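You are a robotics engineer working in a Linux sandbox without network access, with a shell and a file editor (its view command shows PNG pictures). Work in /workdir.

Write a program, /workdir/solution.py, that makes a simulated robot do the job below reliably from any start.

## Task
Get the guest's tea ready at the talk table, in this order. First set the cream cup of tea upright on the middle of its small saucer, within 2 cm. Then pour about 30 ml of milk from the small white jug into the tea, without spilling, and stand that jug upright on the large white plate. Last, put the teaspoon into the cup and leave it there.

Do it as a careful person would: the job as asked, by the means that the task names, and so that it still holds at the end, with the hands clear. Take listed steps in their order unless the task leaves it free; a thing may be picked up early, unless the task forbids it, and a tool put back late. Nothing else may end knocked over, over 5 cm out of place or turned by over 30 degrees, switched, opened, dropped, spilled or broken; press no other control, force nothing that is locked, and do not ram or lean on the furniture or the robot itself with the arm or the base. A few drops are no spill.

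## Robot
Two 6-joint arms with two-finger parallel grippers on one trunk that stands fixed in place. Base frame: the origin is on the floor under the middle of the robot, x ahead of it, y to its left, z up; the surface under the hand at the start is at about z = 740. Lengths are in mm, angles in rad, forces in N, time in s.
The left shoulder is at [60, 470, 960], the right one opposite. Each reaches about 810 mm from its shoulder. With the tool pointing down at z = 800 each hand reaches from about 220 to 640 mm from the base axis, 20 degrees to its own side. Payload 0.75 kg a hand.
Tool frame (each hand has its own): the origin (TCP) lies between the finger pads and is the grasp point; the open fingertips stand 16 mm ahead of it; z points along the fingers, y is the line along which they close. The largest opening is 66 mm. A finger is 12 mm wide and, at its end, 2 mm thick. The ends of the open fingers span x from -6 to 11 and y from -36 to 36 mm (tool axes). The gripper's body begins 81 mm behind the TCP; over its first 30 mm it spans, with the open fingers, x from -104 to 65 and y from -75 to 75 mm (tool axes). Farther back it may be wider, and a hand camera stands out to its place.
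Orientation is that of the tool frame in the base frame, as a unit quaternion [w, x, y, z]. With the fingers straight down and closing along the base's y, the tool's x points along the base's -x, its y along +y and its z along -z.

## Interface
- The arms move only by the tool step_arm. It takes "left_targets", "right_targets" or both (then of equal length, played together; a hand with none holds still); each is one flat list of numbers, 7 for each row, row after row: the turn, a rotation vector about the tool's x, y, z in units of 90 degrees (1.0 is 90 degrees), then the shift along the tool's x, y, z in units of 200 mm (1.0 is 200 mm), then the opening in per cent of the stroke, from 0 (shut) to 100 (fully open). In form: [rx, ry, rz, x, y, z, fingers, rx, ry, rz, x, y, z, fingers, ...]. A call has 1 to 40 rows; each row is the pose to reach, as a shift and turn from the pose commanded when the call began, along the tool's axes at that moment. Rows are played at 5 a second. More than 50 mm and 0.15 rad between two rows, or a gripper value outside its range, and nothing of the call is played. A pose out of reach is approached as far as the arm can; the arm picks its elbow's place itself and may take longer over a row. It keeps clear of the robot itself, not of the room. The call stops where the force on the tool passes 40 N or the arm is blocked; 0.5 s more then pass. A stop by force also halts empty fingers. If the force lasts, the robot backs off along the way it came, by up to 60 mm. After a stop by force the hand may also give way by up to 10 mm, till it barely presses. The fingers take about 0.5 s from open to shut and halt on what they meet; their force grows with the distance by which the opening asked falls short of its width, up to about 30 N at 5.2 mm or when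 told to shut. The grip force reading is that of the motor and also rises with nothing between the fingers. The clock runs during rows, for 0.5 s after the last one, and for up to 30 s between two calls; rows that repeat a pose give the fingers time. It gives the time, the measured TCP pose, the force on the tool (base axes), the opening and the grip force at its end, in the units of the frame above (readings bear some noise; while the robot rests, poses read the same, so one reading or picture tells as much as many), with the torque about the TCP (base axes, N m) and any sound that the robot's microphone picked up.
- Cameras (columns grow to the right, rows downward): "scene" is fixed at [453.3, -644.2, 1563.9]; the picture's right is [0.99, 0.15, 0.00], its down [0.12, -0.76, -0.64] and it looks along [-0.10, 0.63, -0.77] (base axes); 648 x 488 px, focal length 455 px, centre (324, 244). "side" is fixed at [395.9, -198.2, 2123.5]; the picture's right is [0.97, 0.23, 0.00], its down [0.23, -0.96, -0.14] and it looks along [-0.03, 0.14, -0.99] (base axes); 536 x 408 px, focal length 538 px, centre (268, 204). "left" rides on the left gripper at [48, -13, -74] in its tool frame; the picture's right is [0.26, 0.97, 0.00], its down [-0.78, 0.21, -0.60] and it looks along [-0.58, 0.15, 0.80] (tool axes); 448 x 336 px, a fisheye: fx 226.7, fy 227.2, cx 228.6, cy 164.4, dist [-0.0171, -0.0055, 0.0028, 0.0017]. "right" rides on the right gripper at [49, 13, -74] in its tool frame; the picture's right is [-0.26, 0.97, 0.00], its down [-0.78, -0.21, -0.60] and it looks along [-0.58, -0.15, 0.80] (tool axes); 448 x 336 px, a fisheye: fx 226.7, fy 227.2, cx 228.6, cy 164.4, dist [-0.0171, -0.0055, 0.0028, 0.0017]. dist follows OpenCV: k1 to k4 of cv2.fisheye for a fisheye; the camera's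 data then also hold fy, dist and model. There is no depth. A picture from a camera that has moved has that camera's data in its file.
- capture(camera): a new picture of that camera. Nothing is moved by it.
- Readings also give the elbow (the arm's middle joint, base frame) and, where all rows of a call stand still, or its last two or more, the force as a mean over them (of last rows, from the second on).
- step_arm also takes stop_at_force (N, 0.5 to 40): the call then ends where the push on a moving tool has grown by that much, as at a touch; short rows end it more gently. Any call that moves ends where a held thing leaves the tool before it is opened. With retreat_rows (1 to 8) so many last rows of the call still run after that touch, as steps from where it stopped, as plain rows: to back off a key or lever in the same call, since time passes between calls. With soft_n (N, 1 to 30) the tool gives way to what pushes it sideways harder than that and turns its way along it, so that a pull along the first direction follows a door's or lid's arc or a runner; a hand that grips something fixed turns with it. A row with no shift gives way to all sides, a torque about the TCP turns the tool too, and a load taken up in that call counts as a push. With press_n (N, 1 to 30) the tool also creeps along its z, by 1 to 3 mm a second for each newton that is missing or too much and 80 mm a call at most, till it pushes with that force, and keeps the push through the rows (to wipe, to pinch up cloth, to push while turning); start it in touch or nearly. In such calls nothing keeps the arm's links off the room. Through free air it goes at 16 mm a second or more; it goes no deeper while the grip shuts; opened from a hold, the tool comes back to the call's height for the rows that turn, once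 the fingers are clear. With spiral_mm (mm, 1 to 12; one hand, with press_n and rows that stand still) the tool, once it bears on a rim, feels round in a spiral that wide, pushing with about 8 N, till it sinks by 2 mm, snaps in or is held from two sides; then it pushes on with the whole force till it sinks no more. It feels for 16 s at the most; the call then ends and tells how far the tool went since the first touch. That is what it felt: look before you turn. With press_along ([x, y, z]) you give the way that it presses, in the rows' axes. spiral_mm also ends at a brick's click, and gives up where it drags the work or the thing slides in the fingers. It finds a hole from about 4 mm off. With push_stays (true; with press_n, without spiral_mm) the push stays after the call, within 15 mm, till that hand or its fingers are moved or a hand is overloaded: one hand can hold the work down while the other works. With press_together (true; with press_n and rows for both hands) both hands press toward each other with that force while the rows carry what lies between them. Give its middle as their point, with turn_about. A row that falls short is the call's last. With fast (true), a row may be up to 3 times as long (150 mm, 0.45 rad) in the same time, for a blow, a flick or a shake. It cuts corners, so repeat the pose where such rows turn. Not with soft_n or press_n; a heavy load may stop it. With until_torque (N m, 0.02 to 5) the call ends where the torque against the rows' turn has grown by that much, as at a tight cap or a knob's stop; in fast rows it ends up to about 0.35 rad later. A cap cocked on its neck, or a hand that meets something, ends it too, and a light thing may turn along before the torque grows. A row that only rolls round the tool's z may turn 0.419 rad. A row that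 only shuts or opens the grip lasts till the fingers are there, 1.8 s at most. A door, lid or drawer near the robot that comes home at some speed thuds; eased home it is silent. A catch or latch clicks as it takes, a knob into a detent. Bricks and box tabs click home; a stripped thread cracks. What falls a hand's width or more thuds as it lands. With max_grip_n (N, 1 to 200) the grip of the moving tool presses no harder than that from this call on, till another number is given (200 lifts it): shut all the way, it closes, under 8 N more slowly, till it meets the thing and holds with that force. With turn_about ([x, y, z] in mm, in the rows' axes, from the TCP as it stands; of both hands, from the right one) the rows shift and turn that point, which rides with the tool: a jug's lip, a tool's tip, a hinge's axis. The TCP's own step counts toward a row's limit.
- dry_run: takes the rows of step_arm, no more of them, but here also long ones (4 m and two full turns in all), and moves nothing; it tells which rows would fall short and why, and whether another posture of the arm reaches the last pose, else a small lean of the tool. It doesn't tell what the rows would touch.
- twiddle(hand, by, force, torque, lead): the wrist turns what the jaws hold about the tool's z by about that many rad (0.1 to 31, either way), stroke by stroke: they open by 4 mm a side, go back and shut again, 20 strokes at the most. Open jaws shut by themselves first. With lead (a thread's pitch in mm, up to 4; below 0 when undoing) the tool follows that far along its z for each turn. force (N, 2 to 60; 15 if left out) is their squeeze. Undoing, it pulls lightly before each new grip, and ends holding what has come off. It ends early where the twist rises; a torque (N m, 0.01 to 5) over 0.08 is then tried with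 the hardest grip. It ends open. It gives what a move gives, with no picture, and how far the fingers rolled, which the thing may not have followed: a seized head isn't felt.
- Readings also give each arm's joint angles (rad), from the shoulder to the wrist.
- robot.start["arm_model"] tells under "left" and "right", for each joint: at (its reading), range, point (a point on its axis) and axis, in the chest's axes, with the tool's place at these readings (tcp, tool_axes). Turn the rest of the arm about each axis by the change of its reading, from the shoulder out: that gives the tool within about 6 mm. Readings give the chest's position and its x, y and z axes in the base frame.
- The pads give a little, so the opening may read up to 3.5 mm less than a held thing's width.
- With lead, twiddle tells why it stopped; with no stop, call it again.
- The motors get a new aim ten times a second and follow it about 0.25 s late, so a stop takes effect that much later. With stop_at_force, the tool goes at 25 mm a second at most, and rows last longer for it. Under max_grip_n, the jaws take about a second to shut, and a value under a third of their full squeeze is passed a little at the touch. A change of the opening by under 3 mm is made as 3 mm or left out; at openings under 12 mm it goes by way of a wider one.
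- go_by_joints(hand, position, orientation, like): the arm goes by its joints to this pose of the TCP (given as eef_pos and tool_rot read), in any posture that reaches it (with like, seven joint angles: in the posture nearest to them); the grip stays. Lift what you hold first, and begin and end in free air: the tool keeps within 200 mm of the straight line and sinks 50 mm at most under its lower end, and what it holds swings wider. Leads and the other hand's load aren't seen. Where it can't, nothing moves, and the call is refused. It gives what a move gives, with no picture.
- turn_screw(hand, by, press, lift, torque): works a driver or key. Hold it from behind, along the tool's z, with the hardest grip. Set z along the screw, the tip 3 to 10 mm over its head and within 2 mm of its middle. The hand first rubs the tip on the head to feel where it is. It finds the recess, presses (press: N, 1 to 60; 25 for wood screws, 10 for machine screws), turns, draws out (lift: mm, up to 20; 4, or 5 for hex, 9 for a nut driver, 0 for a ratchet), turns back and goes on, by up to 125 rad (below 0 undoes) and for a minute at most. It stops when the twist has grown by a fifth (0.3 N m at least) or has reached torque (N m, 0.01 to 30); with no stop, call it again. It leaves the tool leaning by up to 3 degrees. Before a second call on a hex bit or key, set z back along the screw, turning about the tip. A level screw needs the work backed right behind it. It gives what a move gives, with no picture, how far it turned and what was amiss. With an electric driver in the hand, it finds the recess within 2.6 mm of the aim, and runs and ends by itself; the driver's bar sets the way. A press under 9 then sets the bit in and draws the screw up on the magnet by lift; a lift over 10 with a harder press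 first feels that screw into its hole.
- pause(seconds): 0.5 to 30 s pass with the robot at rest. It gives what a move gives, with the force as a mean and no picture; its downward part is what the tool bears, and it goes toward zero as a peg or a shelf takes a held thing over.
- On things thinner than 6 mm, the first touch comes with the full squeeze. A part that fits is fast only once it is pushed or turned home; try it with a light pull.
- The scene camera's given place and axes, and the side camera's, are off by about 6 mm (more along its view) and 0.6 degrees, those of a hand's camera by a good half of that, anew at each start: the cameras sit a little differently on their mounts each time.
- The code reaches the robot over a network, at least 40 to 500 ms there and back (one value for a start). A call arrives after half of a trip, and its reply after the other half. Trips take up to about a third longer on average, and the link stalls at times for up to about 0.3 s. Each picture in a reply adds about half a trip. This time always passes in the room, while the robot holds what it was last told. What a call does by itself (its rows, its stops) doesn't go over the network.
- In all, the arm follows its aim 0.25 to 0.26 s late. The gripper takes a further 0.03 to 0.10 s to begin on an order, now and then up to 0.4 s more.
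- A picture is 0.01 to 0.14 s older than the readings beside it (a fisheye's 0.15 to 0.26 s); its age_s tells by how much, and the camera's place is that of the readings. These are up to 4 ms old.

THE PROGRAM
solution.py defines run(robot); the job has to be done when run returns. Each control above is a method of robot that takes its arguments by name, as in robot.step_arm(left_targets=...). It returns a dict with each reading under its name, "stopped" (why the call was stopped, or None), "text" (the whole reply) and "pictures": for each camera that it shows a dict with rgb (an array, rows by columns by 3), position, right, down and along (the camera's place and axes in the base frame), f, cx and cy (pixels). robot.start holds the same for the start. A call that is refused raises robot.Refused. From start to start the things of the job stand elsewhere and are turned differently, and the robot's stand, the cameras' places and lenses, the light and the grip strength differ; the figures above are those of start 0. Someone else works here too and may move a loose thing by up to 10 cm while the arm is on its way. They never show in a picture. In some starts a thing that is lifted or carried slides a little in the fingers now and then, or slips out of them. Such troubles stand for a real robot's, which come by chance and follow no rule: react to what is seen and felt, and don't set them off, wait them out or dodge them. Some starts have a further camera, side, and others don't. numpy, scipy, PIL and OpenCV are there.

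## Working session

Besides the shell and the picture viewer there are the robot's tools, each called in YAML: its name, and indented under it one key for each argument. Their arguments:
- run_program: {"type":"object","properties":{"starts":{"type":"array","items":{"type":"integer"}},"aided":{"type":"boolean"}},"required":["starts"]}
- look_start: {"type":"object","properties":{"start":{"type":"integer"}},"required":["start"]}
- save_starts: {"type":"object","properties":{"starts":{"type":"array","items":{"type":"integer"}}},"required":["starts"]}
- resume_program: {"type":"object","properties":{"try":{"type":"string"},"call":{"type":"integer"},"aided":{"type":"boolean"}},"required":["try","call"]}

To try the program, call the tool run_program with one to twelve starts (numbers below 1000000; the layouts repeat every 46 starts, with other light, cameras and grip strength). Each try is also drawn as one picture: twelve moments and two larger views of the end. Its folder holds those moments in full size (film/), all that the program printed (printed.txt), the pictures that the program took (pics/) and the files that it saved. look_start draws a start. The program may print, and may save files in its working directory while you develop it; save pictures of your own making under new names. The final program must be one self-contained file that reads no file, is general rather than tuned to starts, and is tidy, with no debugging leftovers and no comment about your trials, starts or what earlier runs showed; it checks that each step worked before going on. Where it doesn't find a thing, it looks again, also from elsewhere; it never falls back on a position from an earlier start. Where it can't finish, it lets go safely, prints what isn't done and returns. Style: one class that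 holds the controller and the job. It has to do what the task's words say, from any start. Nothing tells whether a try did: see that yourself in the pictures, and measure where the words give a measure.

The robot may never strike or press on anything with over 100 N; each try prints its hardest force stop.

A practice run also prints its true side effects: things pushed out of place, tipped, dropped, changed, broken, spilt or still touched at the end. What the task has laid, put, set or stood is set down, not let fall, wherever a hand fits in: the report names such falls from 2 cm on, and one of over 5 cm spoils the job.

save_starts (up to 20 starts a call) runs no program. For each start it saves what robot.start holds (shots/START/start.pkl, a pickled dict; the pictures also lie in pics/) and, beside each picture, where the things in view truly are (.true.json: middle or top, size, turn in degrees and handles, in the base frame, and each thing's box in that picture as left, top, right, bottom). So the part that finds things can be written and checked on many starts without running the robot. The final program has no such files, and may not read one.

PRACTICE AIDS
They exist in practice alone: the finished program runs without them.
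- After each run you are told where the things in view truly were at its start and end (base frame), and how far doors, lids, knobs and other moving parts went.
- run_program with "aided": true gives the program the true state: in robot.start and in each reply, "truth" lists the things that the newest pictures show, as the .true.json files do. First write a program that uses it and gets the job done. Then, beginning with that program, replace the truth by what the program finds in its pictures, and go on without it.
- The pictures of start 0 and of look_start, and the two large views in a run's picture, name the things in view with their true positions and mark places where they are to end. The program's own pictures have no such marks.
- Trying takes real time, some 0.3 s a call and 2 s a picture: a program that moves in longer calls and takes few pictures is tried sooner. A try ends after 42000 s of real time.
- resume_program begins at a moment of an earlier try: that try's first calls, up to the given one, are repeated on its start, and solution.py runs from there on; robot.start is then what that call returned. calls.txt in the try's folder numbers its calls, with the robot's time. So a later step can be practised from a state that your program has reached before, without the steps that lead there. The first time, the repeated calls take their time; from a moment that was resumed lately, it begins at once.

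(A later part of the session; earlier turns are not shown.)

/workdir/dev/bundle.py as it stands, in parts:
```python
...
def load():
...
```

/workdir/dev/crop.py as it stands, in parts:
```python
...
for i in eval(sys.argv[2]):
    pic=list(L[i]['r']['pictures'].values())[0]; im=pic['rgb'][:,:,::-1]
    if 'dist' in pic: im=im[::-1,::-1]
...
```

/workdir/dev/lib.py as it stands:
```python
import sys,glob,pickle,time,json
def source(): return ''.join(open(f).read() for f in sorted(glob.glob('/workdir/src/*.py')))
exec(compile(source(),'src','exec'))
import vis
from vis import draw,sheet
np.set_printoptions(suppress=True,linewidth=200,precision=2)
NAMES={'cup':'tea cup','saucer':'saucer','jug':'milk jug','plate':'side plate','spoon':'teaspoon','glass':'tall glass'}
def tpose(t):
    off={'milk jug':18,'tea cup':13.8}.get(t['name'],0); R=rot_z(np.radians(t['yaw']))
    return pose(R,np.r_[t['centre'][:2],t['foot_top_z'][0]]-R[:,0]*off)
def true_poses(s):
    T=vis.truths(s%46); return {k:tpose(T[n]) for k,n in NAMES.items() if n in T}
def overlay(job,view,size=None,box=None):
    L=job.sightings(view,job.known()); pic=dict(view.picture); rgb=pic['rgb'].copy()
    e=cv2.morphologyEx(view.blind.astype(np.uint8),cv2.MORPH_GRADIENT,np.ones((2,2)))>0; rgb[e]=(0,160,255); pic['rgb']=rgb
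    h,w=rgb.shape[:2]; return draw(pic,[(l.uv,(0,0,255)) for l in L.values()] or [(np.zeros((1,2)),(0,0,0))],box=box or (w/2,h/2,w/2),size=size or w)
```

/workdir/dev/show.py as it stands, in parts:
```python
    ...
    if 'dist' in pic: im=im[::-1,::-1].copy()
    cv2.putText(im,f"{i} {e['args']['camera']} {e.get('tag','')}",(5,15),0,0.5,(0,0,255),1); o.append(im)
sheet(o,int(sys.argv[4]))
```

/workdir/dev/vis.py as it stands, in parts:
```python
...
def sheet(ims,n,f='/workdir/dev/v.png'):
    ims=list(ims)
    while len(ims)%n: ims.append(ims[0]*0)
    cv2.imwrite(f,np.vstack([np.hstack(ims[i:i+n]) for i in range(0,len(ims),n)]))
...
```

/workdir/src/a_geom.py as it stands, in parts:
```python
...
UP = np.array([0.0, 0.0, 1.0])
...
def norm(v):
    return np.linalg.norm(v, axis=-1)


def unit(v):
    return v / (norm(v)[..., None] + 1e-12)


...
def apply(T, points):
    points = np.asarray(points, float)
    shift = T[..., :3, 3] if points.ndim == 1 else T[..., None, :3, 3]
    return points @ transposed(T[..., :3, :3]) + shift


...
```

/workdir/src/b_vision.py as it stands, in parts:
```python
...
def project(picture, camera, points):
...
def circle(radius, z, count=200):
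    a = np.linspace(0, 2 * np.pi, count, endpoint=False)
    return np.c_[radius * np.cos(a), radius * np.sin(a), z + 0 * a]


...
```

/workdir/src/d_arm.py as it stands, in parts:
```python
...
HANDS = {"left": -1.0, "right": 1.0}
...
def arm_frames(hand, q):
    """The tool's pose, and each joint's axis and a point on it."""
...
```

```bash
cd /workdir && cut -c1-190 runs/014_start4/trace.txt | head -90
```

```text
0 FOUND ['scene'] [0.81] plate [ 385.3 -303.7  750. ] y163 t0.0 | d[-7.7  4.3 -0. ] y-157 t0
0 FOUND ['scene'] [0.75] cup [564.2 180.5 776.5] y123 t0.0 | d[-14.8  30.5  -0.5] y-90 t0
0 FOUND ['scene'] [0.6] saucer [542.3 -25.4 750. ] y172 t0.0 | d[-7.7  4.6 -1. ] y37 t0
0 FOUND ['scene'] [0.8] jug [ 606.8 -285.6  790. ] y152 t0.0 | d[-9.2  3.4  0. ] y153 t0
0 FOUND ['scene', 'side', 'left', 'right'] [0.77, 0.6, 0.0, 0.33] glass [ 735.4 -133.4  750. ] y173 t0.0
0 FOUND ['scene', 'side', 'left', 'right'] [0.79, 0.7, 0.5, 0.76] spoon [330.7  68.6 747. ] y-75 t0.0 | d[-9.3  3.6  0. ] y-74 t0
4 scene survey cup74 sau57 jug67 pla84 spo79 gla78 | cup [561.9 178.6 776.5] y124 t0.0 | d[-17.1  28.6  -0.5] y-90 t0 
4 PICK cup left sector-119 az160 pitch50 xz0.6 risk0
9 left confirm cup58 sau59 pla60 spo72 | cup [568.  176.4 776.5] y123 t0.0 | d[-11.   26.4  -0.5] y-90 t0 w65.9
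9 FOUND ['left'] [0.63] cup [575.5 151.1 776.5] y-91 t0.0 | d[-3.5  1.1 -0.5] y-90 t0
11 scene confirm cup68 sau57 jug67 pla85 spo78 gla79 | cup [575.5 151.1 776.5] y-91 t0.0 | d[-3.5  1.1 -0.5] y-90 t0 
11 HITCH the cup is not where it was seen
15 scene confirm cup71 sau58 jug67 pla85 spo78 gla80 | cup [575.5 151.2 776.5] y-91 t0.0 | d[-3.5  1.2 -0.5] y-90 t0 
15 PICK cup left sector-139 az140 pitch50 xz0.6 risk0
20 left confirm cup61 sau79 spo17 | cup [575.6 151.  776.5] y-91 t0.0 | d[-3.4  1.  -0.5] y-90 t0 w65.9
28 left confirm cup60 | cup [575.8 150.7 776.5] y-91 t0.0 | d[-3.2  0.7 -0.5] y-90 t0 w29.9
31 left pick cup59 | cup [575.8 150.5 776.5] y-90 t0.0 | d[-3.2  0.5 -0.5] y-90 t0 w29.9
35 left check_hold cup34 | cup [575.1 154.7 801.9] y-89 t10.0 | d[-3.9 -0.3  0.9] y-90 t11 w5.8
37 scene confirm cup63 sau65 jug67 pla85 spo78 gla79 | cup [575.6 154.2 802.9] y-89 t10.0 | d[-4.4 -0.8  0.9] y-90 t11 
37 CARRY cup [545.3 -29.2 771. ] risk0
41 left check_hold cup60 sau14 jug45 pla65 gla23 | cup [533.5 -33.7 801.7] y-149 t1.1 | d[-4.5  1.3  0.7] y-150 t2 w5.8
43 scene confirm cup77 sau54 jug67 pla85 spo71 gla80 | cup [533.9 -33.9 801.6] y-150 t1.2 | d[-4.1  1.1  0.6] y-150 t2 
46 left check_hold cup59 sau11 jug42 pla68 | cup [532.9 -35.2 788.2] y-150 t0.3 | d[-5.1  0.8  0.2] y-151 t1 w5.8
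49 left check_hold cup57 sau19 jug39 pla65 | cup [534.5 -35.2 782.2] y-150 t0.4 | d[-4.5  1.8  0.2] y-151 t1 w5.8
54 left set_down cup64 sau17 jug61 spo79 gla53 | cup [535.8 -36.3 781.7] y-151 t0.2 | d[-3.2  0.7 -0.3] y-150 t0 w65.9
58 scene confirm cup69 sau53 jug68 pla84 spo78 gla81 | cup [535.7 -36.5 781.7] y-151 t0.1 | d[-3.3  0.5 -0.3] y-150 t0 
58 PICK jug right sector33 az-50 pitch70 xz-0.3 risk0
63 right confirm cup58 sau47 jug66 pla62 gla23 | jug [ 615.5 -286.1  790. ] y153 t0.0 | d[-0.5  2.9  0. ] y153 t0 w65.9
67 right confirm cup61 sau47 jug53 pla69 gla22 | jug [ 615.9 -285.9  790. ] y153 t0.0 | d[-0.1  3.1  0. ] y153 t0 w22.0
72 right pick cup71 sau40 jug52 pla64 | jug [ 616.1 -285.6  790. ] y153 t0.0 | d[0.1 3.4 0. ] y153 t0 w22.0
77 right check_hold cup54 jug56 pla68 gla21 | jug [ 611.1 -285.3  820.3] y155 t1.1 | d[1.1 3.7 0.3] y156 t1 w4.3
79 scene confirm cup69 sau55 jug66 pla73 spo78 gla81 | jug [ 611.3 -285.5  820.8] y155 t1.1 | d[ 0.3  3.5 -0.2] y156 t1 
81 side confirm cup64 sau18 pla64 spo71 gla61 | jug [ 611.6 -285.4  821.4] y155 t1.1 | d[ 0.6  3.6 -0.6] y156 t1 
81 CARRY jug [428.  -26.9 767.7] risk0
86 right check_hold cup18 sau26 jug49 spo82 gla43 | jug [426.8  -8.3 817.4] y91 t0.2 | d[0.8 2.7 0.4] y91 t0 w4.3
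88 scene confirm cup72 sau55 jug58 pla82 spo43 gla81 | jug [427.2  -7.9 818. ] y91 t0.2 | d[0.2 3.1 1. ] y91 t0 
92 right check_hold cup55 sau11 jug46 gla27 | jug [551.1  66.2 851.1] y91 t34.7 | d[0.1 2.2 1.1] y90 t35 w4.3
96 left pour_watched cup54 sau47 jug40 pla64 gla36 | jug [552.6  67.1 849.4] y92 t34.5 | d[-0.4  3.1  0.4] y90 t35 w65.9
96 TEA 44.32 ml0.0 tilt34.4 far251 el27 t251.9
97 STOP stopped in row 8 (right hand): the force on the tool passed its limit at 40 N (the readings are from after the stop); the commanded pose is now the measured one
100 STOP stopped in row 3 (right hand): the force on the tool passed its limit at 40 N (the readings are from after the stop); the commanded pose is now the measured one
100 HITCH the right arm stopped: stopped in row 3 (right hand): the force on the tool passed its limit at 40 N (the readings are from after the stop); the commanded pose is now the measured 
102 scene confirm cup48 sau54 jug57 pla79 gla81 | jug [547.6  64.3 838. ] y90 t34.6 | d[-1.4  3.3  0. ] y89 t35 
104 side confirm cup61 sau17 pla73 spo71 gla62 | jug [547.7  64.6 838.8] y90 t34.6 | d[-1.3  3.6  0.8] y89 t35 
104 CARRY jug [428.  -26.9 767.6] risk0
105 STOP stopped in row 4 (right hand): the force on the tool passed its limit at 40 N (the readings are from after the stop); the commanded pose is now the measured one
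105 HITCH the right arm stopped: stopped in row 4 (right hand): the force on the tool passed its limit at 40 N (the readings are from after the stop); the commanded pose is now the measured 
107 scene confirm cup41 sau56 jug55 pla80 gla81 | jug [544.7  63.1 835.7] y90 t33.8 | d[-1.3  3.1 -0.3] y89 t34 
107 FOUND ['scene'] [0.62] cup [542.4 -20.1 781.7] y131 t0.0 | d[ 3.4 20.9 -0.3] y-149 t0
109 side confirm cup60 sau17 pla74 spo71 gla62 | jug [546.1  62.6 836.6] y90 t33.9 | d[0.1 2.6 0.6] y89 t34 
109 VANTAGE ('left', array([551.3, -30.4, 745.2]), 0.7853981633974483) False
112 VANTAGE ('left', array([551.3, -30.4, 745.2]), 1.1344640137963142) True
114 left confirm cup48 sau50 jug57 pla71 spo73 | jug [546.1  62.8 834.9] y89 t33.8 | d[0.1 2.8 0.9] y89 t34 w65.9
114 FOUND ['left'] [0.56] cup [559.2 -42.  781.7] y-57 t0.0 | d[20.2 -1.  -0.3] y-149 t0
117 VANTAGE ('left', array([551.8, -30.3, 745.2]), 0.9599310885968813) False
117 VANTAGE ('left', array([551.8, -30.3, 745.2]), 0.7853981633974483) False
120 VANTAGE ('left', array([551.8, -30.3, 745.2]), 1.1344640137963142) True
122 left confirm cup57 sau48 jug57 pla75 spo73 | jug [545.6  62.7 832.2] y89 t33.7 | d[-0.4  2.7  1.2] y89 t34 w65.9
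127 scene confirm cup45 sau51 jug58 pla80 gla81 | jug [545.5  62.4 831.4] y89 t33.6 | d[-0.5  2.4  1.4] y89 t34 
127 FOUND ['scene'] [0.63] cup [542.7 -22.4 781.7] y131 t0.0 | d[ 3.7 20.6 -0.3] y-149 t0
129 side confirm cup59 sau17 pla74 spo71 gla62 | jug [545.1  62.4 831.2] y89 t33.6 | d[-0.9  2.4  1.2] y89 t34 
129 CARRY jug [432.   -0.6 767.6] risk0
130 STOP stopped in row 5 (right hand): the force on the tool passed its limit at 40 N (the readings are from after the stop); the commanded pose is now the measured one
130 HITCH the right arm stopped: stopped in row 5 (right hand): the force on the tool passed its limit at 40 N (the readings are from after the stop); the commanded pose is now the measured 
132 scene confirm cup66 sau53 jug56 pla81 gla81 | jug [543.5  62.9 828.2] y89 t32.6 | d[-0.5  1.9  0.2] y89 t33 
134 side confirm cup62 sau18 pla70 spo71 gla62 | jug [543.5  62.9 828.2] y89 t32.7 | d[-0.5  1.9  1.2] y89 t33 
134 CARRY jug [432.   -0.7 767.5] risk0
135 STOP stopped in row 6 (right hand): the force on the tool passed its limit at 40 N (the readings are from after the stop); the commanded pose is now the measured one
135 HITCH the right arm stopped: stopped in row 6 (right hand): the force on the tool passed its limit at 40 N (the readings are from after the stop); the commanded pose is now the measured 
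137 scene confirm cup51 sau53 jug56 pla82 gla81 | jug [540.3  62.3 825.7] y88 t31.7 | d[-0.7  2.3  0.7] y88 t33 
139 side confirm cup60 sau18 pla72 spo71 gla62 | jug [540.1  62.2 824.3] y88 t31.7 | d[0.1 2.2 0.3] y88 t33 
139 CARRY jug [431.9  -1.  767.5] risk0
140 STOP stopped in row 6 (right hand): the force on the tool passed its limit at 40 N (the readings are from after the stop); the commanded pose is now the measured one
140 HITCH the right arm stopped: stopped in row 6 (right hand): the force on the tool passed its limit at 40 N (the readings are from after the stop); the commanded pose is now the measured 
140 CARRY jug [380. -60. 770.] risk0
141 STOP stopped in row 4 (right hand): the force on the tool passed its limit at 40 N (the readings are from after the stop); the commanded pose is now the measured one
141 HITCH the right arm stopped: stopped in row 4 (right hand): the force on the tool passed its limit at 40 N (the readings are from after the stop); the commanded pose is now the measured 
141 CARRY jug [380. -60. 770.] risk0
142 STOP stopped in row 5 (right hand): the force on the tool passed its limit at 40 N (the readings are from after the stop); the commanded pose is now the measured one
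142 HITCH the right arm stopped: stopped in row 5 (right hand): the force on the tool passed its limit at 40 N (the readings are from after the stop); the commanded pose is now the measured 
142 CARRY jug [380. -60. 770.] risk0
143 STOP stopped in row 4 (right hand): the force on the tool passed its limit at 40 N (the readings are from after the stop); the commanded pose is now the measured one
143 HITCH the right arm stopped: stopped in row 4 (right hand): the force on the tool passed its limit at 40 N (the readings are from after the stop); the commanded pose is now the measured 
143 CARRY jug [380. -60. 770.] risk0
147 right check_hold cup44 sau46 jug53 spo66 gla32 | jug [371.4 -40.9 819.1] y122 t2.2 | d[0.4 3.1 0.1] y120 t2 w4.0
151 right check_hold cup25 sau36 jug51 spo57 gla41 | jug [369.8 -44.5 798.3] y120 t0.3 | d[0.8 2.5 0.3] y119 t0 w4.0
154 right check_hold cup26 sau31 jug50 spo52 gla48 | jug [370.  -43.9 790.3] y120 t0.3 | d[1.  2.1 0.3] y119 t0 w4.0
159 right set_down cup61 sau64 jug57 spo68 gla35 | jug [370.2 -42.2 790.3] y118 t0.4 | d[0.2 3.8 0.3] y119 t0 w65.9
```

View /workdir/runs/014_start4/film.png

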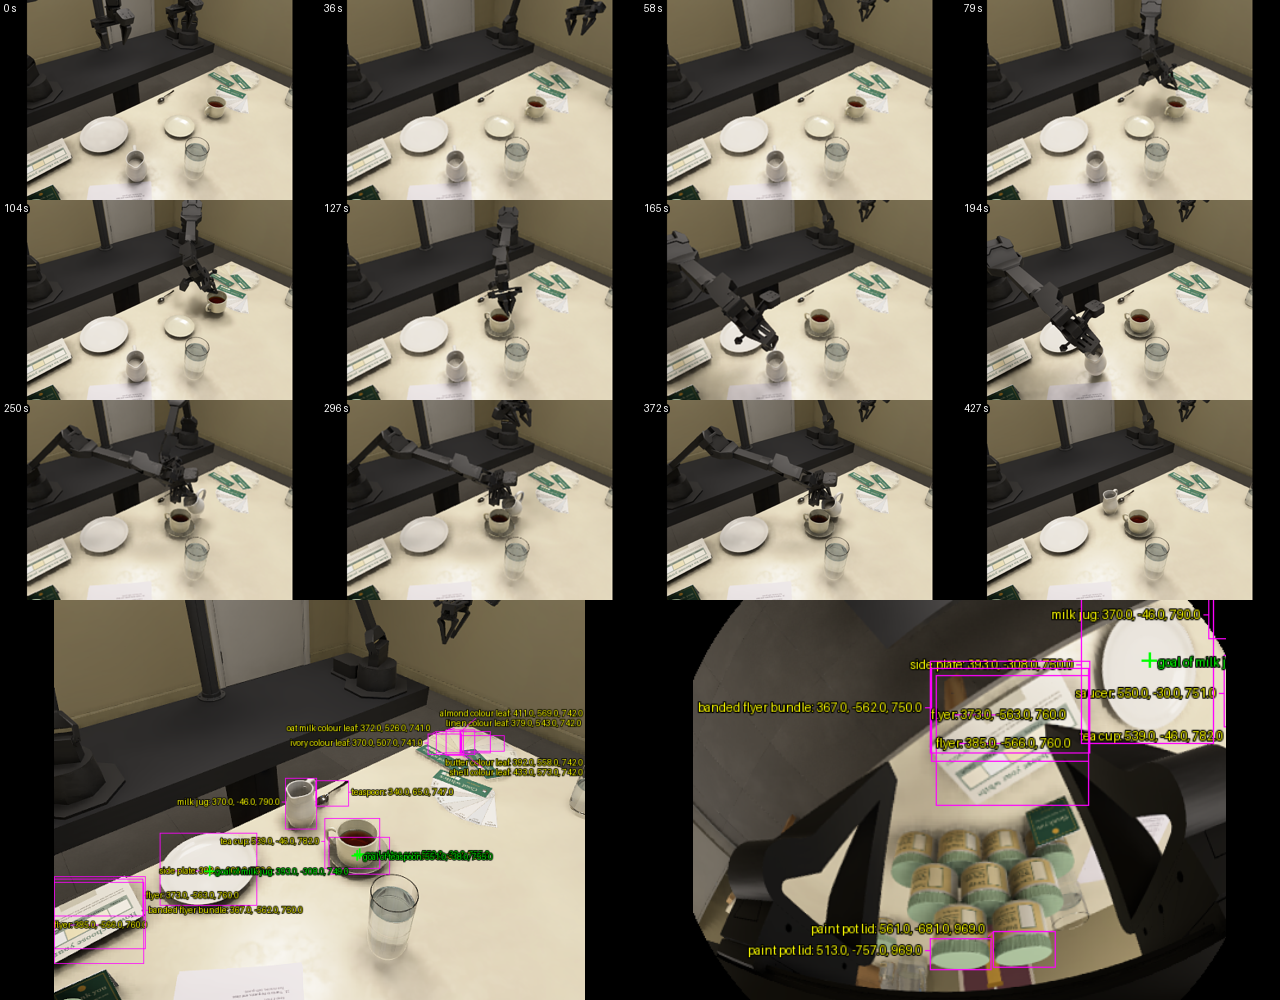

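```bash
cd /workdir/dev && export OMP_NUM_THREADS=1 && cat > f1.py <<'EOF'
from lib import *
L=pickle.load(open(glob.glob('/workdir/runs/'+sys.argv[1]+'*')[0]+'/log.pkl','rb')); h=sys.argv[2]
for i,e in enumerate(L):
    if int(sys.argv[3])<=i<=int(sys.argv[4]) and (e['call']=='pause' or f'{h}_targets' in e['args']):
        r=e['r']; q=np.delete(r[f'{h}_joint angles'],2); f=np.array(r[f'{h}_contact_force'])
        print(i,e['call'][:5],len(e['args'].get(f'{h}_targets',[]))//7,f"t{r['time_s']:.0f}",'q',q,'F',f,f'{norm(f):.0f}','T',np.array(r[f'{h}_ft_torque']),'STOP' if r['stopped'] else '')
EOF
python3 f1.py 014_start4 right 76 150
```

```text
76 pause 0 t191 q [ 0.18  0.9   0.82  0.36  1.46 -1.61] F [  3.3   1.3 -11.6] 12 T [ 0.13 -0.25 -0.16] 
78 pause 0 t193 q [ 0.18  0.9   0.82  0.35  1.46 -1.61] F [  6.4   1.9 -11. ] 13 T [ 0.12 -0.2  -0.1 ] 
80 pause 0 t195 q [ 0.18  0.9   0.82  0.35  1.46 -1.61] F [  7.3   2.  -10.5] 13 T [ 0.1  -0.15 -0.05] 
82 step_ 29 t203 q [ 0.41  0.51  1.5   0.34  0.96 -1.09] F [19.6  7.2 -7. ] 22 T [0.01 0.53 0.08] 
83 step_ 29 t209 q [ 0.7   0.48  1.57  0.15  0.8  -0.35] F [-11.  -10.3  -1.4] 15 T [-0.19  0.48  0.05] 
84 step_ 29 t216 q [ 0.95  0.7   1.2  -0.12  0.96  0.41] F [-12.6 -19.9  -4.3] 24 T [ 0.44 -0.07  0.04] 
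85 pause 0 t217 q [ 0.95  0.7   1.2  -0.12  0.96  0.41] F [-11.  -20.   -3.1] 23 T [ 0.42 -0.04  0.06] 
87 pause 0 t219 q [ 0.95  0.7   1.2  -0.12  0.96  0.41] F [ -7.2 -11.6  -2.1] 14 T [0.17 0.07 0.  ] 
89 step_ 23 t225 q [0.84 0.61 1.37 0.26 0.59 0.12] F [-13.8 -15.   -1.7] 20 T [-0.03 -0.01  0.01] 
90 step_ 23 t231 q [ 0.72  0.92  0.89  0.6   0.67 -0.12] F [-21.3 -17.3  -0.3] 27 T [-0.29  0.22  0.19] 
91 pause 0 t232 q [ 0.72  0.92  0.89  0.61  0.68 -0.13] F [-24.  -19.7  -1.5] 31 T [ 0.06 -0.26 -0.2 ] 
95 pause 0 t252 q [ 0.71  0.93  0.87  0.61  0.68 -0.13] F [-7.  -4.8 -1. ] 9 T [-0.01  0.01 -0.06] 
97 step_ 17 t255 q [ 0.7   0.94  0.86  0.66  0.69 -0.16] F [ 9.7  6.6 -0.1] 12 T [-0.13  0.42  0.16] STOP
100 step_ 21 t272 q [ 0.71  0.93  0.89  0.65  0.69 -0.15] F [-17.2 -11.5  -3. ] 21 T [ 0.04 -0.3  -0.22] STOP
101 pause 0 t273 q [ 0.71  0.93  0.89  0.65  0.69 -0.15] F [-16.7 -11.4  -2.9] 20 T [ 0.08 -0.3  -0.25] 
103 pause 0 t276 q [ 0.71  0.93  0.89  0.65  0.69 -0.15] F [-13.3  -9.2  -2.5] 16 T [ 0.   -0.22 -0.24] 
105 step_ 31 t278 q [ 0.71  0.93  0.9   0.64  0.7  -0.15] F [-22.8 -17.   -2.1] 29 T [ 0.   -0.25 -0.19] STOP
106 pause 0 t279 q [ 0.71  0.93  0.9   0.64  0.7  -0.15] F [-16.7 -12.1  -1.2] 21 T [ 0.03 -0.2  -0.23] 
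108 pause 0 t281 q [ 0.71  0.93  0.9   0.64  0.7  -0.15] F [-14.   -9.5  -1.7] 17 T [-0.03 -0.25 -0.15] 
113 pause 0 t303 q [ 0.71  0.94  0.89  0.64  0.7  -0.15] F [-4.1 -2.1 -0.9] 5 T [-0.07 -0.01  0.  ] 
121 pause 0 t344 q [ 0.71  0.94  0.89  0.64  0.7  -0.15] F [-1.6  0.2 -1. ] 2 T [-0.05  0.06  0.  ] 
126 pause 0 t365 q [ 0.71  0.94  0.89  0.64  0.7  -0.15] F [-1.5 -0.5 -3.3] 4 T [-0.02  0.05 -0.01] 
128 pause 0 t368 q [ 0.71  0.94  0.89  0.64  0.7  -0.15] F [-1.5  0.2 -3.3] 4 T [-0.03  0.08  0.01] 
130 step_ 20 t370 q [ 0.72  0.94  0.9   0.61  0.69 -0.12] F [-4.  -2.1 -1.6] 5 T [ 0.04 -0.26 -0.19] STOP
131 pause 0 t371 q [ 0.72  0.94  0.9   0.61  0.69 -0.12] F [-7.  -3.7 -1.6] 8 T [ 0.05 -0.28 -0.12] 
133 pause 0 t373 q [ 0.72  0.94  0.9   0.61  0.69 -0.12] F [-5.  -3.4 -1.1] 6 T [-0.01 -0.22 -0.11] 
135 step_ 36 t376 q [ 0.73  0.94  0.91  0.58  0.68 -0.09] F [-0.4  1.2 -1.2] 2 T [ 0.04 -0.27 -0.2 ] STOP
136 pause 0 t377 q [ 0.73  0.94  0.91  0.58  0.68 -0.09] F [-0.6  0.8 -1.1] 1 T [ 0.06 -0.27 -0.18] 
138 pause 0 t379 q [ 0.73  0.94  0.91  0.58  0.68 -0.09] F [-0.9  0.1 -1. ] 1 T [ 0.   -0.16 -0.11] 
140 step_ 35 t382 q [ 0.74  0.93  0.92  0.55  0.68 -0.05] F [-16.2 -11.8  -2.1] 20 T [ 0.1  -0.29 -0.18] STOP
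141 step_ 26 t384 q [ 0.74  0.93  0.93  0.54  0.68 -0.05] F [ 7.7  7.8 -0.4] 11 T [-0.1  -0.02 -0.05] STOP
142 step_ 36 t385 q [ 0.75  0.93  0.94  0.54  0.68 -0.05] F [8.4 7.9 0.2] 12 T [-0.35  0.32  0.23] STOP
143 step_ 30 t387 q [ 0.75  0.92  0.95  0.53  0.69 -0.06] F [-12.5 -11.9   0. ] 17 T [-0.19  0.14  0.08] STOP
144 step_ 29 t393 q [ 0.92  0.48  1.58  0.12  0.79 -0.25] F [13.6 16.9 -6.4] 23 T [-0.27  0.45  0.04] 
145 step_ 4 t395 q [ 0.92  0.47  1.6   0.13  0.77 -0.25] F [12.3 17.  -8. ] 22 T [-0.23  0.26  0.04] 
146 pause 0 t396 q [ 0.92  0.47  1.6   0.13  0.77 -0.25] F [12.  14.7 -8.1] 21 T [-0.23  0.21  0.05] 
148 step_ 11 t400 q [ 0.94  0.5   1.61  0.06  0.73 -0.16] F [3.3 2.  1.7] 4 T [-0.14  0.38  0.  ] 
149 step_ 4 t402 q [ 0.94  0.51  1.61  0.07  0.73 -0.18] F [-0.3 -1.1  0.8] 1 T [ 0.11 -0.04 -0.02] 
150 pause 0 t403 q [ 0.94  0.51  1.62  0.07  0.73 -0.18] F [-0.8 -1.1  0. ] 1 T [ 0.12 -0.04  0.02] 
```

```bash
cd /workdir && cut -c1-170 runs/014_start12/trace.txt | grep -v " confirm " | head -90
```

```text
0 FOUND ['scene'] [0.75] plate [ 363.9 -170.6  750. ] y175 t0.0 | d[ -4.1 -10.6  -0. ] y161 t0
0 FOUND ['scene'] [0.72] cup [318.2 234.4 776.5] y-91 t0.0 | d[-1.8 -9.6 -0.5] y-90 t0
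0 FOUND ['scene'] [0.73] saucer [551.  78. 750.] y179 t0.0 | d[ -3. -11.  -1.] y-23 t0
0 FOUND ['scene'] [0.48] jug [ 564.4 -157.4  790. ] y-73 t0.0 | d[  3.4 -47.4  -0. ] y95 t0
0 FOUND ['scene', 'side', 'left', 'right'] [0.59, 0.67, 0.0, 0.37] glass [695.4 -91.7 750. ] y177 t0.0 | d[ -0.6  -5.7 -65. ] y-90 t0
0 FOUND ['scene', 'side', 'left', 'right'] [0.59, 0.0, 0.56, 0.55] spoon [303.7  18.4 747. ] y-24 t0.0 | d[-0.3 -4.6  0. ] y-25 t0
0 FOUND ['scene', 'side', 'left', 'right'] [0.61, 0.74, 0.0, 0.53] jug [ 560.8 -115.1  790. ] y95 t0.0 | d[-0.2 -5.1 -0. ] y95 t0
4 scene survey cup73 sau76 jug60 pla80 spo59 gla58 | cup [320.6 240.  776.5] y-90 t0.0 | d[ 0.6 -4.  -0.5] y-90 t0 
4 PICK cup left sector127 az-150 pitch60 xz0.5 risk0
16 left pick cup64 | cup [321.1 239.8 776.5] y-90 t0.0 | d[ 1.1 -4.2 -0.5] y-90 t0 w30.0
21 left check_hold cup63 spo11 | cup [325.1 238.5 804. ] y-90 t3.4 | d[ 0.1 -4.5 -0. ] y-88 t5 w5.4
25 CARRY cup [554.4  83.8 771. ] risk0
31 left check_hold cup59 sau6 pla78 spo62 | cup [562.2  97.1 805.3] y61 t0.4 | d[ 0.2 -5.9  1.3] y62 t2 w5.4
37 VANTAGE ('right', array([554.1,  83.9, 740. ]), 0.7853981633974483) True
44 left check_hold cup60 sau6 pla70 spo63 | cup [561.3  96.8 788.6] y60 t0.3 | d[ 1.3 -5.2 -0.4] y61 t1 w5.4
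47 left check_hold cup63 sau8 pla60 spo65 | cup [564.   95.7 781.6] y60 t0.9 | d[ 1.  -4.3 -0.4] y61 t0 w5.3
52 left set_down cup52 sau13 pla81 spo60 | cup [563.7  95.7 781.8] y61 t0.4 | d[ 0.7 -4.3 -0.2] y61 t0 w66.0
56 RELAY jug
56 PICK jug right sector79 az-0 pitch60 xz-0.5 risk0
75 right pick cup59 jug53 pla66 spo38 gla41 | jug [ 561.8 -113.9  790. ] y95 t0.0 | d[ 0.8 -3.9  0. ] y95 t0 w22.4
82 right check_hold cup39 jug52 pla68 spo52 gla44 | jug [ 561.1 -115.9  821.2] y94 t1.4 | d[ 1.1 -4.9  0.2] y93 t2 w5.5
84 RELAY jug
84 CARRY jug [380. 100. 770.] risk0
88 right check_hold cup67 sau61 jug48 | jug [381.2 117.5 817.7] y75 t0.6 | d[ 1.2 -2.5 -1.3] y74 t0 w5.5
93 right check_hold cup67 sau66 jug50 | jug [386.4 117.  796.9] y75 t0.5 | d[ 1.4 -2.  -1.1] y74 t1 w5.5
96 right check_hold cup62 sau72 jug49 | jug [386.9 118.2 789.4] y74 t0.5 | d[ 1.9 -2.8 -1.6] y74 t1 w5.5
101 right set_down cup71 sau58 jug56 | jug [387.2 118.4 789.5] y75 t0.4 | d[ 2.2 -2.6 -0.5] y74 t0 w65.6
105 PICK jug left sector37 az-40 pitch50 xz-0.6 risk75
121 left pick cup64 sau47 jug29 gla24 | jug [385.9 118.6 790. ] y75 t0.1 | d[ 0.9 -2.4 -0. ] y74 t0 w22.4
125 left check_hold cup50 sau50 jug47 gla28 | jug [385.5 123.  819.1] y74 t6.4 | d[ 1.5 -1.   1.1] y72 t5 w5.8
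127 CARRY jug [663.3 147.1 767.7] risk0
133 left check_hold jug42 gla60 | jug [677.6 154.1 816.7] y30 t0.9 | d[ 0.6 -2.9  0.7] y29 t2 w5.8
141 left check_hold jug37 gla22 | jug [637.6 128.7 854.4] y30 t34.0 | d[ 1.6 -1.3  2.4] y28 t33 w5.8
145 right pour_watched cup61 sau16 jug58 spo46 gla28 | jug [635.1 129.  848.9] y29 t33.6 | d[ 0.1 -1.  -0.1] y27 t33 w65.6
145 TEA 43.85 ml0.0 tilt33.6 far206 el45 t359.3
148 right measure cup51 sau18 jug64 spo47 gla32 | jug [634.5 129.9 856.2] y28 t37.0 | d[-0.5 -2.1  0.2] y28 t37 w65.6
148 TEA 43.76 ml-0.5 tilt37.0 far205 el45 t364.9
151 right measure cup49 sau15 jug62 spo51 gla29 | jug [634.2 129.4 857. ] y29 t40.8 | d[-0.8 -1.6 -1. ] y29 t41 w65.6
151 TEA 43.96 ml0.5 tilt40.8 far204 el44 t370.1
154 right measure cup59 sau17 jug60 spo55 gla31 | jug [633.3 127.8 862.4] y30 t44.5 | d[-0.7 -2.2  0.4] y30 t45 w65.6
154 TEA 44.03 ml0.9 tilt44.5 far204 el44 t375.2
157 right measure cup48 sau18 jug56 spo44 gla25 | jug [632.2 128.7 861.4] y30 t48.5 | d[ 0.2 -2.3  0.4] y29 t49 w65.6
157 TEA 43.97 ml0.6 tilt48.5 far203 el44 t380.3
160 right measure cup41 sau24 jug58 spo41 gla24 | jug [629.3 127.1 862.5] y30 t52.2 | d[ 0.3 -2.9  0.5] y29 t53 w65.6
160 TEA 44.08 ml1.1 tilt52.2 far203 el44 t385.4
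163 right measure cup48 sau24 jug58 spo42 gla23 | jug [629.1 128.5 864.1] y30 t56.0 | d[ 0.1 -2.5  0.1] y28 t57 w65.6
163 TEA 47.50 ml18.1 tilt56.0 far203 el44 t390.4
166 right measure cup36 sau26 jug58 spo41 gla24 | jug [628.  126.6 863.1] y30 t58.3 | d[ 0.  -3.4  1.1] y27 t59 w65.6
166 TEA 50.64 ml33.6 tilt58.3 far202 el44 t396.4
169 right measure cup60 sau26 jug59 spo50 gla34 | jug [635.7 131.7 852.3] y29 t34.7 | d[-0.3 -2.3  0.3] y28 t35 w65.6
169 TEA 48.91 ml25.1 tilt34.7 far202 el44 t404.4
175 left check_hold jug42 gla59 | jug [676.4 160.2 814.5] y31 t0.9 | d[-0.6 -2.8  0.5] y30 t1 w5.8
179 CARRY jug [ 368.  -162.5  775.1] risk75
183 left check_hold sau24 jug43 pla43 gla40 | jug [ 388.1 -161.6  822.5] y1 t1.7 | d[ 1.1 -2.6 -0.5] y-1 t1 w5.6
189 left check_hold sau25 jug42 pla28 | jug [ 386.7 -162.4  805.7] y0 t0.6 | d[-0.3 -3.4 -0.3] y-2 t1 w5.6
192 left check_hold sau7 jug40 pla46 | jug [ 389.1 -161.   797.7] y0 t0.5 | d[ 2.1 -2.   1.7] y-2 t1 w5.6
197 left set_down sau21 jug46 pla47 | jug [ 386.9 -161.8  796.2] y-2 t0.5 | d[ 0.9 -2.8  0.2] y-2 t0 w65.6
201 PICK spoon left sector180 az0 pitch90 xz-0.0 risk0
205 FOUND ['left'] [0.54] spoon [305.   19.7 747.1] y-24 t0.0 | d[ 1.  -3.3  0.1] y-25 t0
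217 left pick spo49 | spoon [305.1  19.7 747.1] y-24 t0.0 | d[ 1.1 -3.3  0.1] y-25 t0 w23.9
221 left check_hold pla55 spo71 gla39 | spoon [309.8  17.3 778.2] y-25 t2.9 | d[ 4.8 -3.7 -4.8] y-25 t1 w6.5
223 CARRY spoon [561.4  76.3 899.2] risk0
229 left check_hold cup52 sau9 jug52 pla20 spo73 gla42 | spoon [555.4  88.1 904. ] y123 t75.6 | d[-0.6 -0.9  0. ] y123 t75 w6.5
240 left add_spoon cup54 sau16 jug53 pla21 spo85 gla43 | spoon [570.2  61.7 807.1] y118 t40.6 | d[ 0.2 -2.3  1.1] y120 t51 w66.0
```

```bash
cd /workdir/dev && export OMP_NUM_THREADS=1 && cat crop.py && cat > c2.py <<'EOF'
from lib import *
# c2.py RUN "idx" thing half size cols [raw]: crops about a thing
L=pickle.load(open(glob.glob('/workdir/runs/'+sys.argv[1]+'*')[0]+'/log.pkl','rb')); P=[i for i,e in enumerate(L) if e['call']=='capture']
tags=lambda *t,cam=None:[i for i in P if L[i].get('tag') in t and cam in(None,L[i]['args']['camera'])]
o=[]; half=float(sys.argv[4]); size=int(sys.argv[5])
for i in eval(sys.argv[2]):
    e=L[i]; pic=list(e['r']['pictures'].values())[0]; c=apply(e['poses'][sys.argv[3]],[0,0,{'cup':55,'jug':55}.get(sys.argv[3],5)]); u=project(pic,e['eye'],c); h=half*pic['f']/norm(c-e['eye'][:3,3]); k=size/2/h
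    R=np.eye(2)
    if 'dist' in pic and abs(e['eye'][2,2])<.97: d=unit(project(pic,e['eye'],c+UP)-u); R=np.array([[-d[1],d[0]],[-d[0],-d[1]]])
    M=np.c_[k*R,size/2-k*R@u]; im=cv2.warpAffine(pic['rgb'][:,:,::-1].copy(),M,(size,size),flags=cv2.INTER_CUBIC)
    if len(sys.argv)<8:
        for l in e['lines'].values():
            for x in l@M[:,:2].T+M[:,2]: cv2.circle(im,tuple(np.round(x*16).astype(int).tolist()),18,(0,200,0),-1,cv2.LINE_AA,4)
    cv2.putText(im,f"{i} {e['args']['camera']}",(5,15),0,0.5,(0,0,255),1); o.append(im)
sheet(o,int(sys.argv[6]))
EOF
python3 c2.py 014_start12 "[145,157,160,163,166,169]" cup 62 420 3 raw; cp v.png v1.png; python3 c2.py 014_start4 "[4,88,102,107,127,132]" cup 95 330 3
```

```text
import sys,pickle,glob,numpy as np,cv2
sys.path.insert(0,'/workdir/dev')
from vis import sheet
# crop.py RUN idx u v half size cols  (u,v in the upright display)
L=pickle.load(open(glob.glob('/workdir/runs/'+sys.argv[1]+'*')[0]+'/log.pkl','rb')); P=[i for i,e in enumerate(L) if e['call']=='capture']
tags=lambda *t,cam=None:[i for i in P if L[i].get('tag') in t and cam in(None,L[i]['args']['camera'])]
u,v,h,S,c=map(int,sys.argv[3:8]); o=[]
for i in eval(sys.argv[2]):
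    pic=list(L[i]['r']['pictures'].values())[0]; im=pic['rgb'][:,:,::-1]
    if 'dist' in pic: im=im[::-1,::-1]
    im=cv2.resize(im[max(v-h,0):v+h,max(u-h,0):u+h].copy(),(S,S),interpolation=cv2.INTER_CUBIC); cv2.putText(im,str(i),(5,15),0,.5,(0,0,255),1); o.append(im)
sheet(o,c)
```

View /workdir/dev/v1.png

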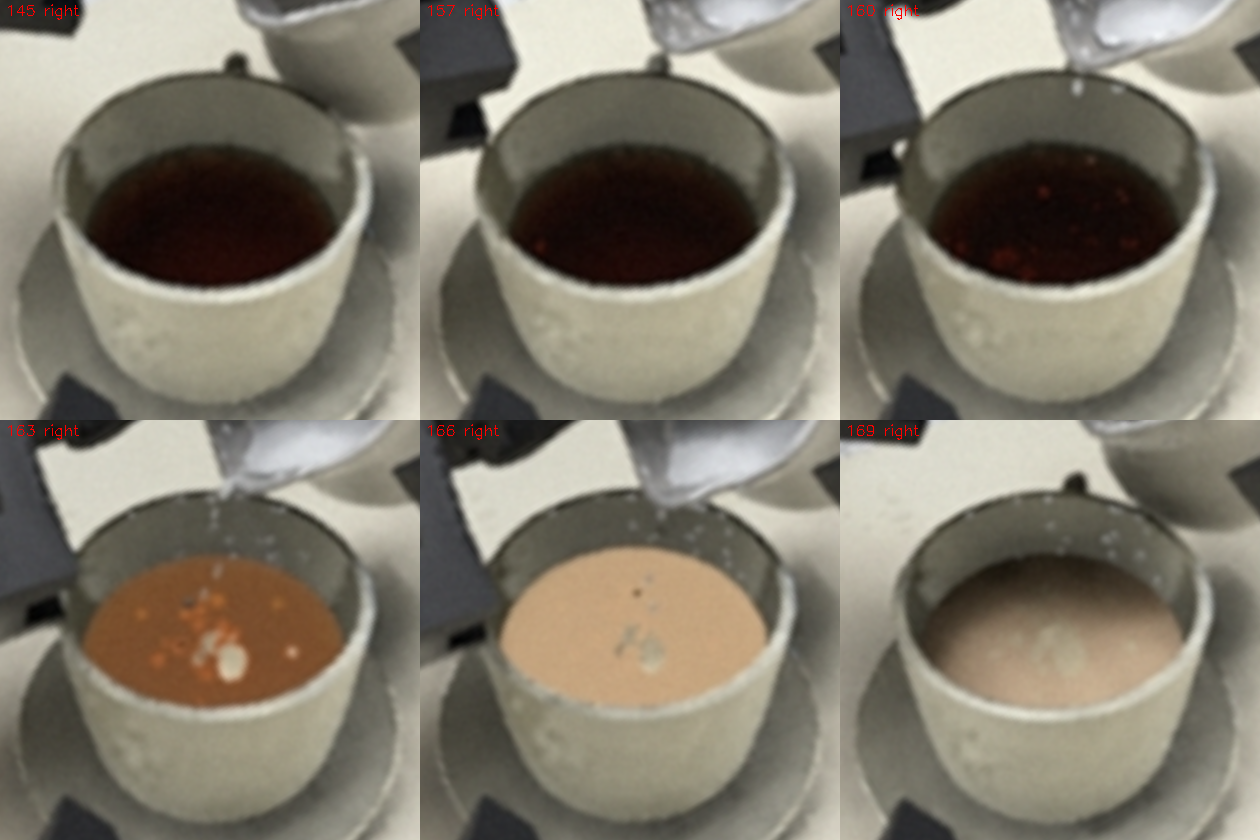

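View /workdir/dev/v.png

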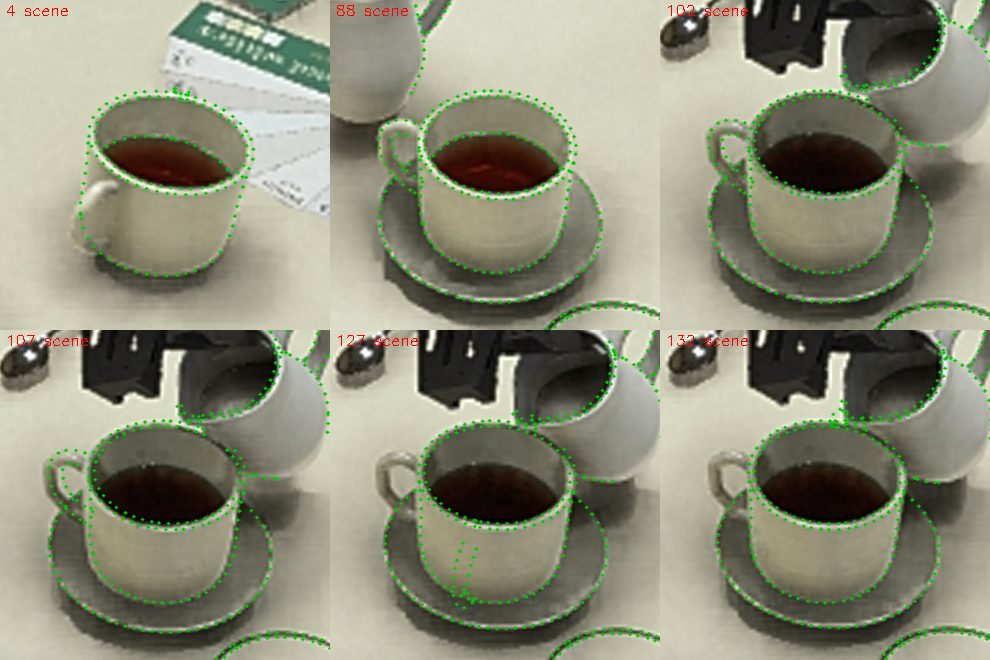

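```bash
cd /workdir/dev && export OMP_NUM_THREADS=1 && cat > f2.py <<'EOF'
from lib import *
def grav(h,q,load=0):
    T,axes,points=arm_frames(h,q)
    masses=[(1,.9,(points[1]+points[2])/2),(2,.9,(points[2]+points[3])/2),(5,.9,apply(T,[-12,0,-120])),(5,load,T[:3,3])]
    return 9.81e-3*sum(m*(np.cross(c-points,-UP)*axes).sum(1)*(np.arange(6)<=l) for l,m,c in masses)
def JT(h,q):
    T,axes,points=arm_frames(h,q); return np.c_[np.cross(axes,T[:3,3]-points)/1000,axes]
def data(run):
    L=pickle.load(open(run+'/log.pkl','rb')); prev={h:np.delete(L[0]['r'][f'{h}_joint angles'],2) for h in HANDS}; out=[]
    for i,e in enumerate(L):
        r=e['r']
        if 'left_joint angles' not in r: continue
        for h in HANDS:
            q=np.delete(r[f'{h}_joint angles'],2)
            if f'{h}_targets' in e['args'] and not r['stopped']:
                W=np.r_[r[f'{h}_contact_force'],r[f'{h}_ft_torque']]; w=r[f'{h}_grip_width']; load=.37 if 2<w<10 and i<len(L)-30 else 0
                out.append((i,h,q,q-prev[h],JT(h,q)@W-(grav(h,q,load)-grav(h,q)),grav(h,q,load),load,norm(W[:3])))
            prev[h]=q
    return out
if __name__=='__main__':
  for run in sorted(glob.glob('/workdir/runs/01[1-9]*')):
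    D=data(run); print(run[-12:],len(D),'maxF',max(d[7] for d in D).round(0))
    for h in HANDS:
      s=''
      for k in(0,1,2,4):
        for sg in(1,-1):
            X=np.array([(d[5][k],d[4][k]) for d in D if d[1]==h and d[3][k]*sg>.02])
            if len(X)>1: x=X[np.argsort(X[:,1]*sg)]; m=x[:max(1,len(x)//2)]; s+=f" j{k}{'+' if sg>0 else '-'}:{np.median(m[:,1]):.2f}@{np.median(m[:,0]):.1f}"
      print('  ',h[0],s)
EOF
python3 f2.py
```

```text
s/011_start0 60 maxF 32.0
   l  j0+:0.52@0.0 j0-:2.38@0.0 j1+:-2.06@9.3 j1-:6.26@10.1 j2+:-6.21@4.1 j2-:6.54@4.6 j4+:-4.12@0.1 j4-:4.62@0.2
   r  j0+:-1.88@0.0 j0-:0.36@0.0 j1+:0.18@9.1 j1-:3.84@8.8 j2+:-3.09@3.9 j2-:5.97@4.0 j4+:-2.53@-0.2 j4-:3.41@0.2
/012_start14 152 maxF 33.0
   l 
   r  j0+:-1.39@0.0 j0-:1.05@0.0 j1+:-3.54@9.6 j1-:4.83@8.1 j2+:-2.63@3.9 j2-:3.18@3.3 j4+:-1.14@-0.2 j4-:1.06@-0.3
/012_start29 45 maxF 27.0
   l 
   r  j0+:-2.71@0.0 j1+:-2.36@9.4 j1-:4.52@10.4 j2+:-6.10@3.8 j2-:5.49@4.4 j4+:-2.57@0.0 j4-:0.81@-0.1
s/013_start0 47 maxF 29.0
   l  j0+:-1.13@0.0 j0-:2.01@0.0 j1+:-3.75@10.6 j1-:6.01@9.8 j2+:-4.85@4.0 j2-:6.42@5.3 j4+:-1.70@0.1 j4-:3.92@0.4
   r  j0+:-1.38@0.0 j0-:1.17@0.0 j1+:-2.34@9.0 j1-:3.59@9.2 j2+:-3.75@4.7 j2-:5.83@5.1 j4+:-0.24@0.2 j4-:-0.20@0.2
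s/013_start3 87 maxF 34.0
   l  j0+:-1.20@0.0 j0-:1.84@0.0 j1+:-2.05@8.5 j1-:2.59@10.0 j2+:-4.63@4.1 j2-:4.99@4.3 j4+:-2.79@0.1 j4-:1.70@-0.1
   r  j0+:-2.46@0.0 j0-:0.49@0.0 j1+:-3.11@8.9 j1-:3.53@8.8 j2+:-3.95@5.3 j2-:5.25@4.6 j4+:-1.74@-0.2 j4-:1.62@0.1
/014_start12 120 maxF 34.0
   l  j0+:-1.49@0.0 j0-:0.32@0.0 j1+:-2.31@8.8 j1-:3.91@9.2 j2+:-3.42@4.1 j2-:4.39@5.0 j4+:-0.84@-0.2 j4-:1.58@-0.0
   r  j0+:-0.37@0.0 j0-:0.23@0.0 j1+:-2.91@9.6 j1-:1.63@10.1 j2+:-3.52@4.1 j2-:4.81@4.2 j4+:-2.74@0.2 j4-:2.44@0.2
s/014_start4 70 maxF 28.0
   l  j0+:-1.64@0.0 j0-:1.03@0.0 j1+:-2.45@8.5 j1-:0.78@6.5 j2+:-3.58@4.1 j2-:3.95@4.3 j4+:-2.74@0.3 j4-:2.56@0.3
   r  j0+:-1.17@0.0 j0-:1.82@0.0 j1+:-0.93@10.0 j1-:2.66@9.0 j2+:-4.11@4.1 j2-:5.00@5.3 j4+:-2.45@0.1 j4-:3.23@0.2
```

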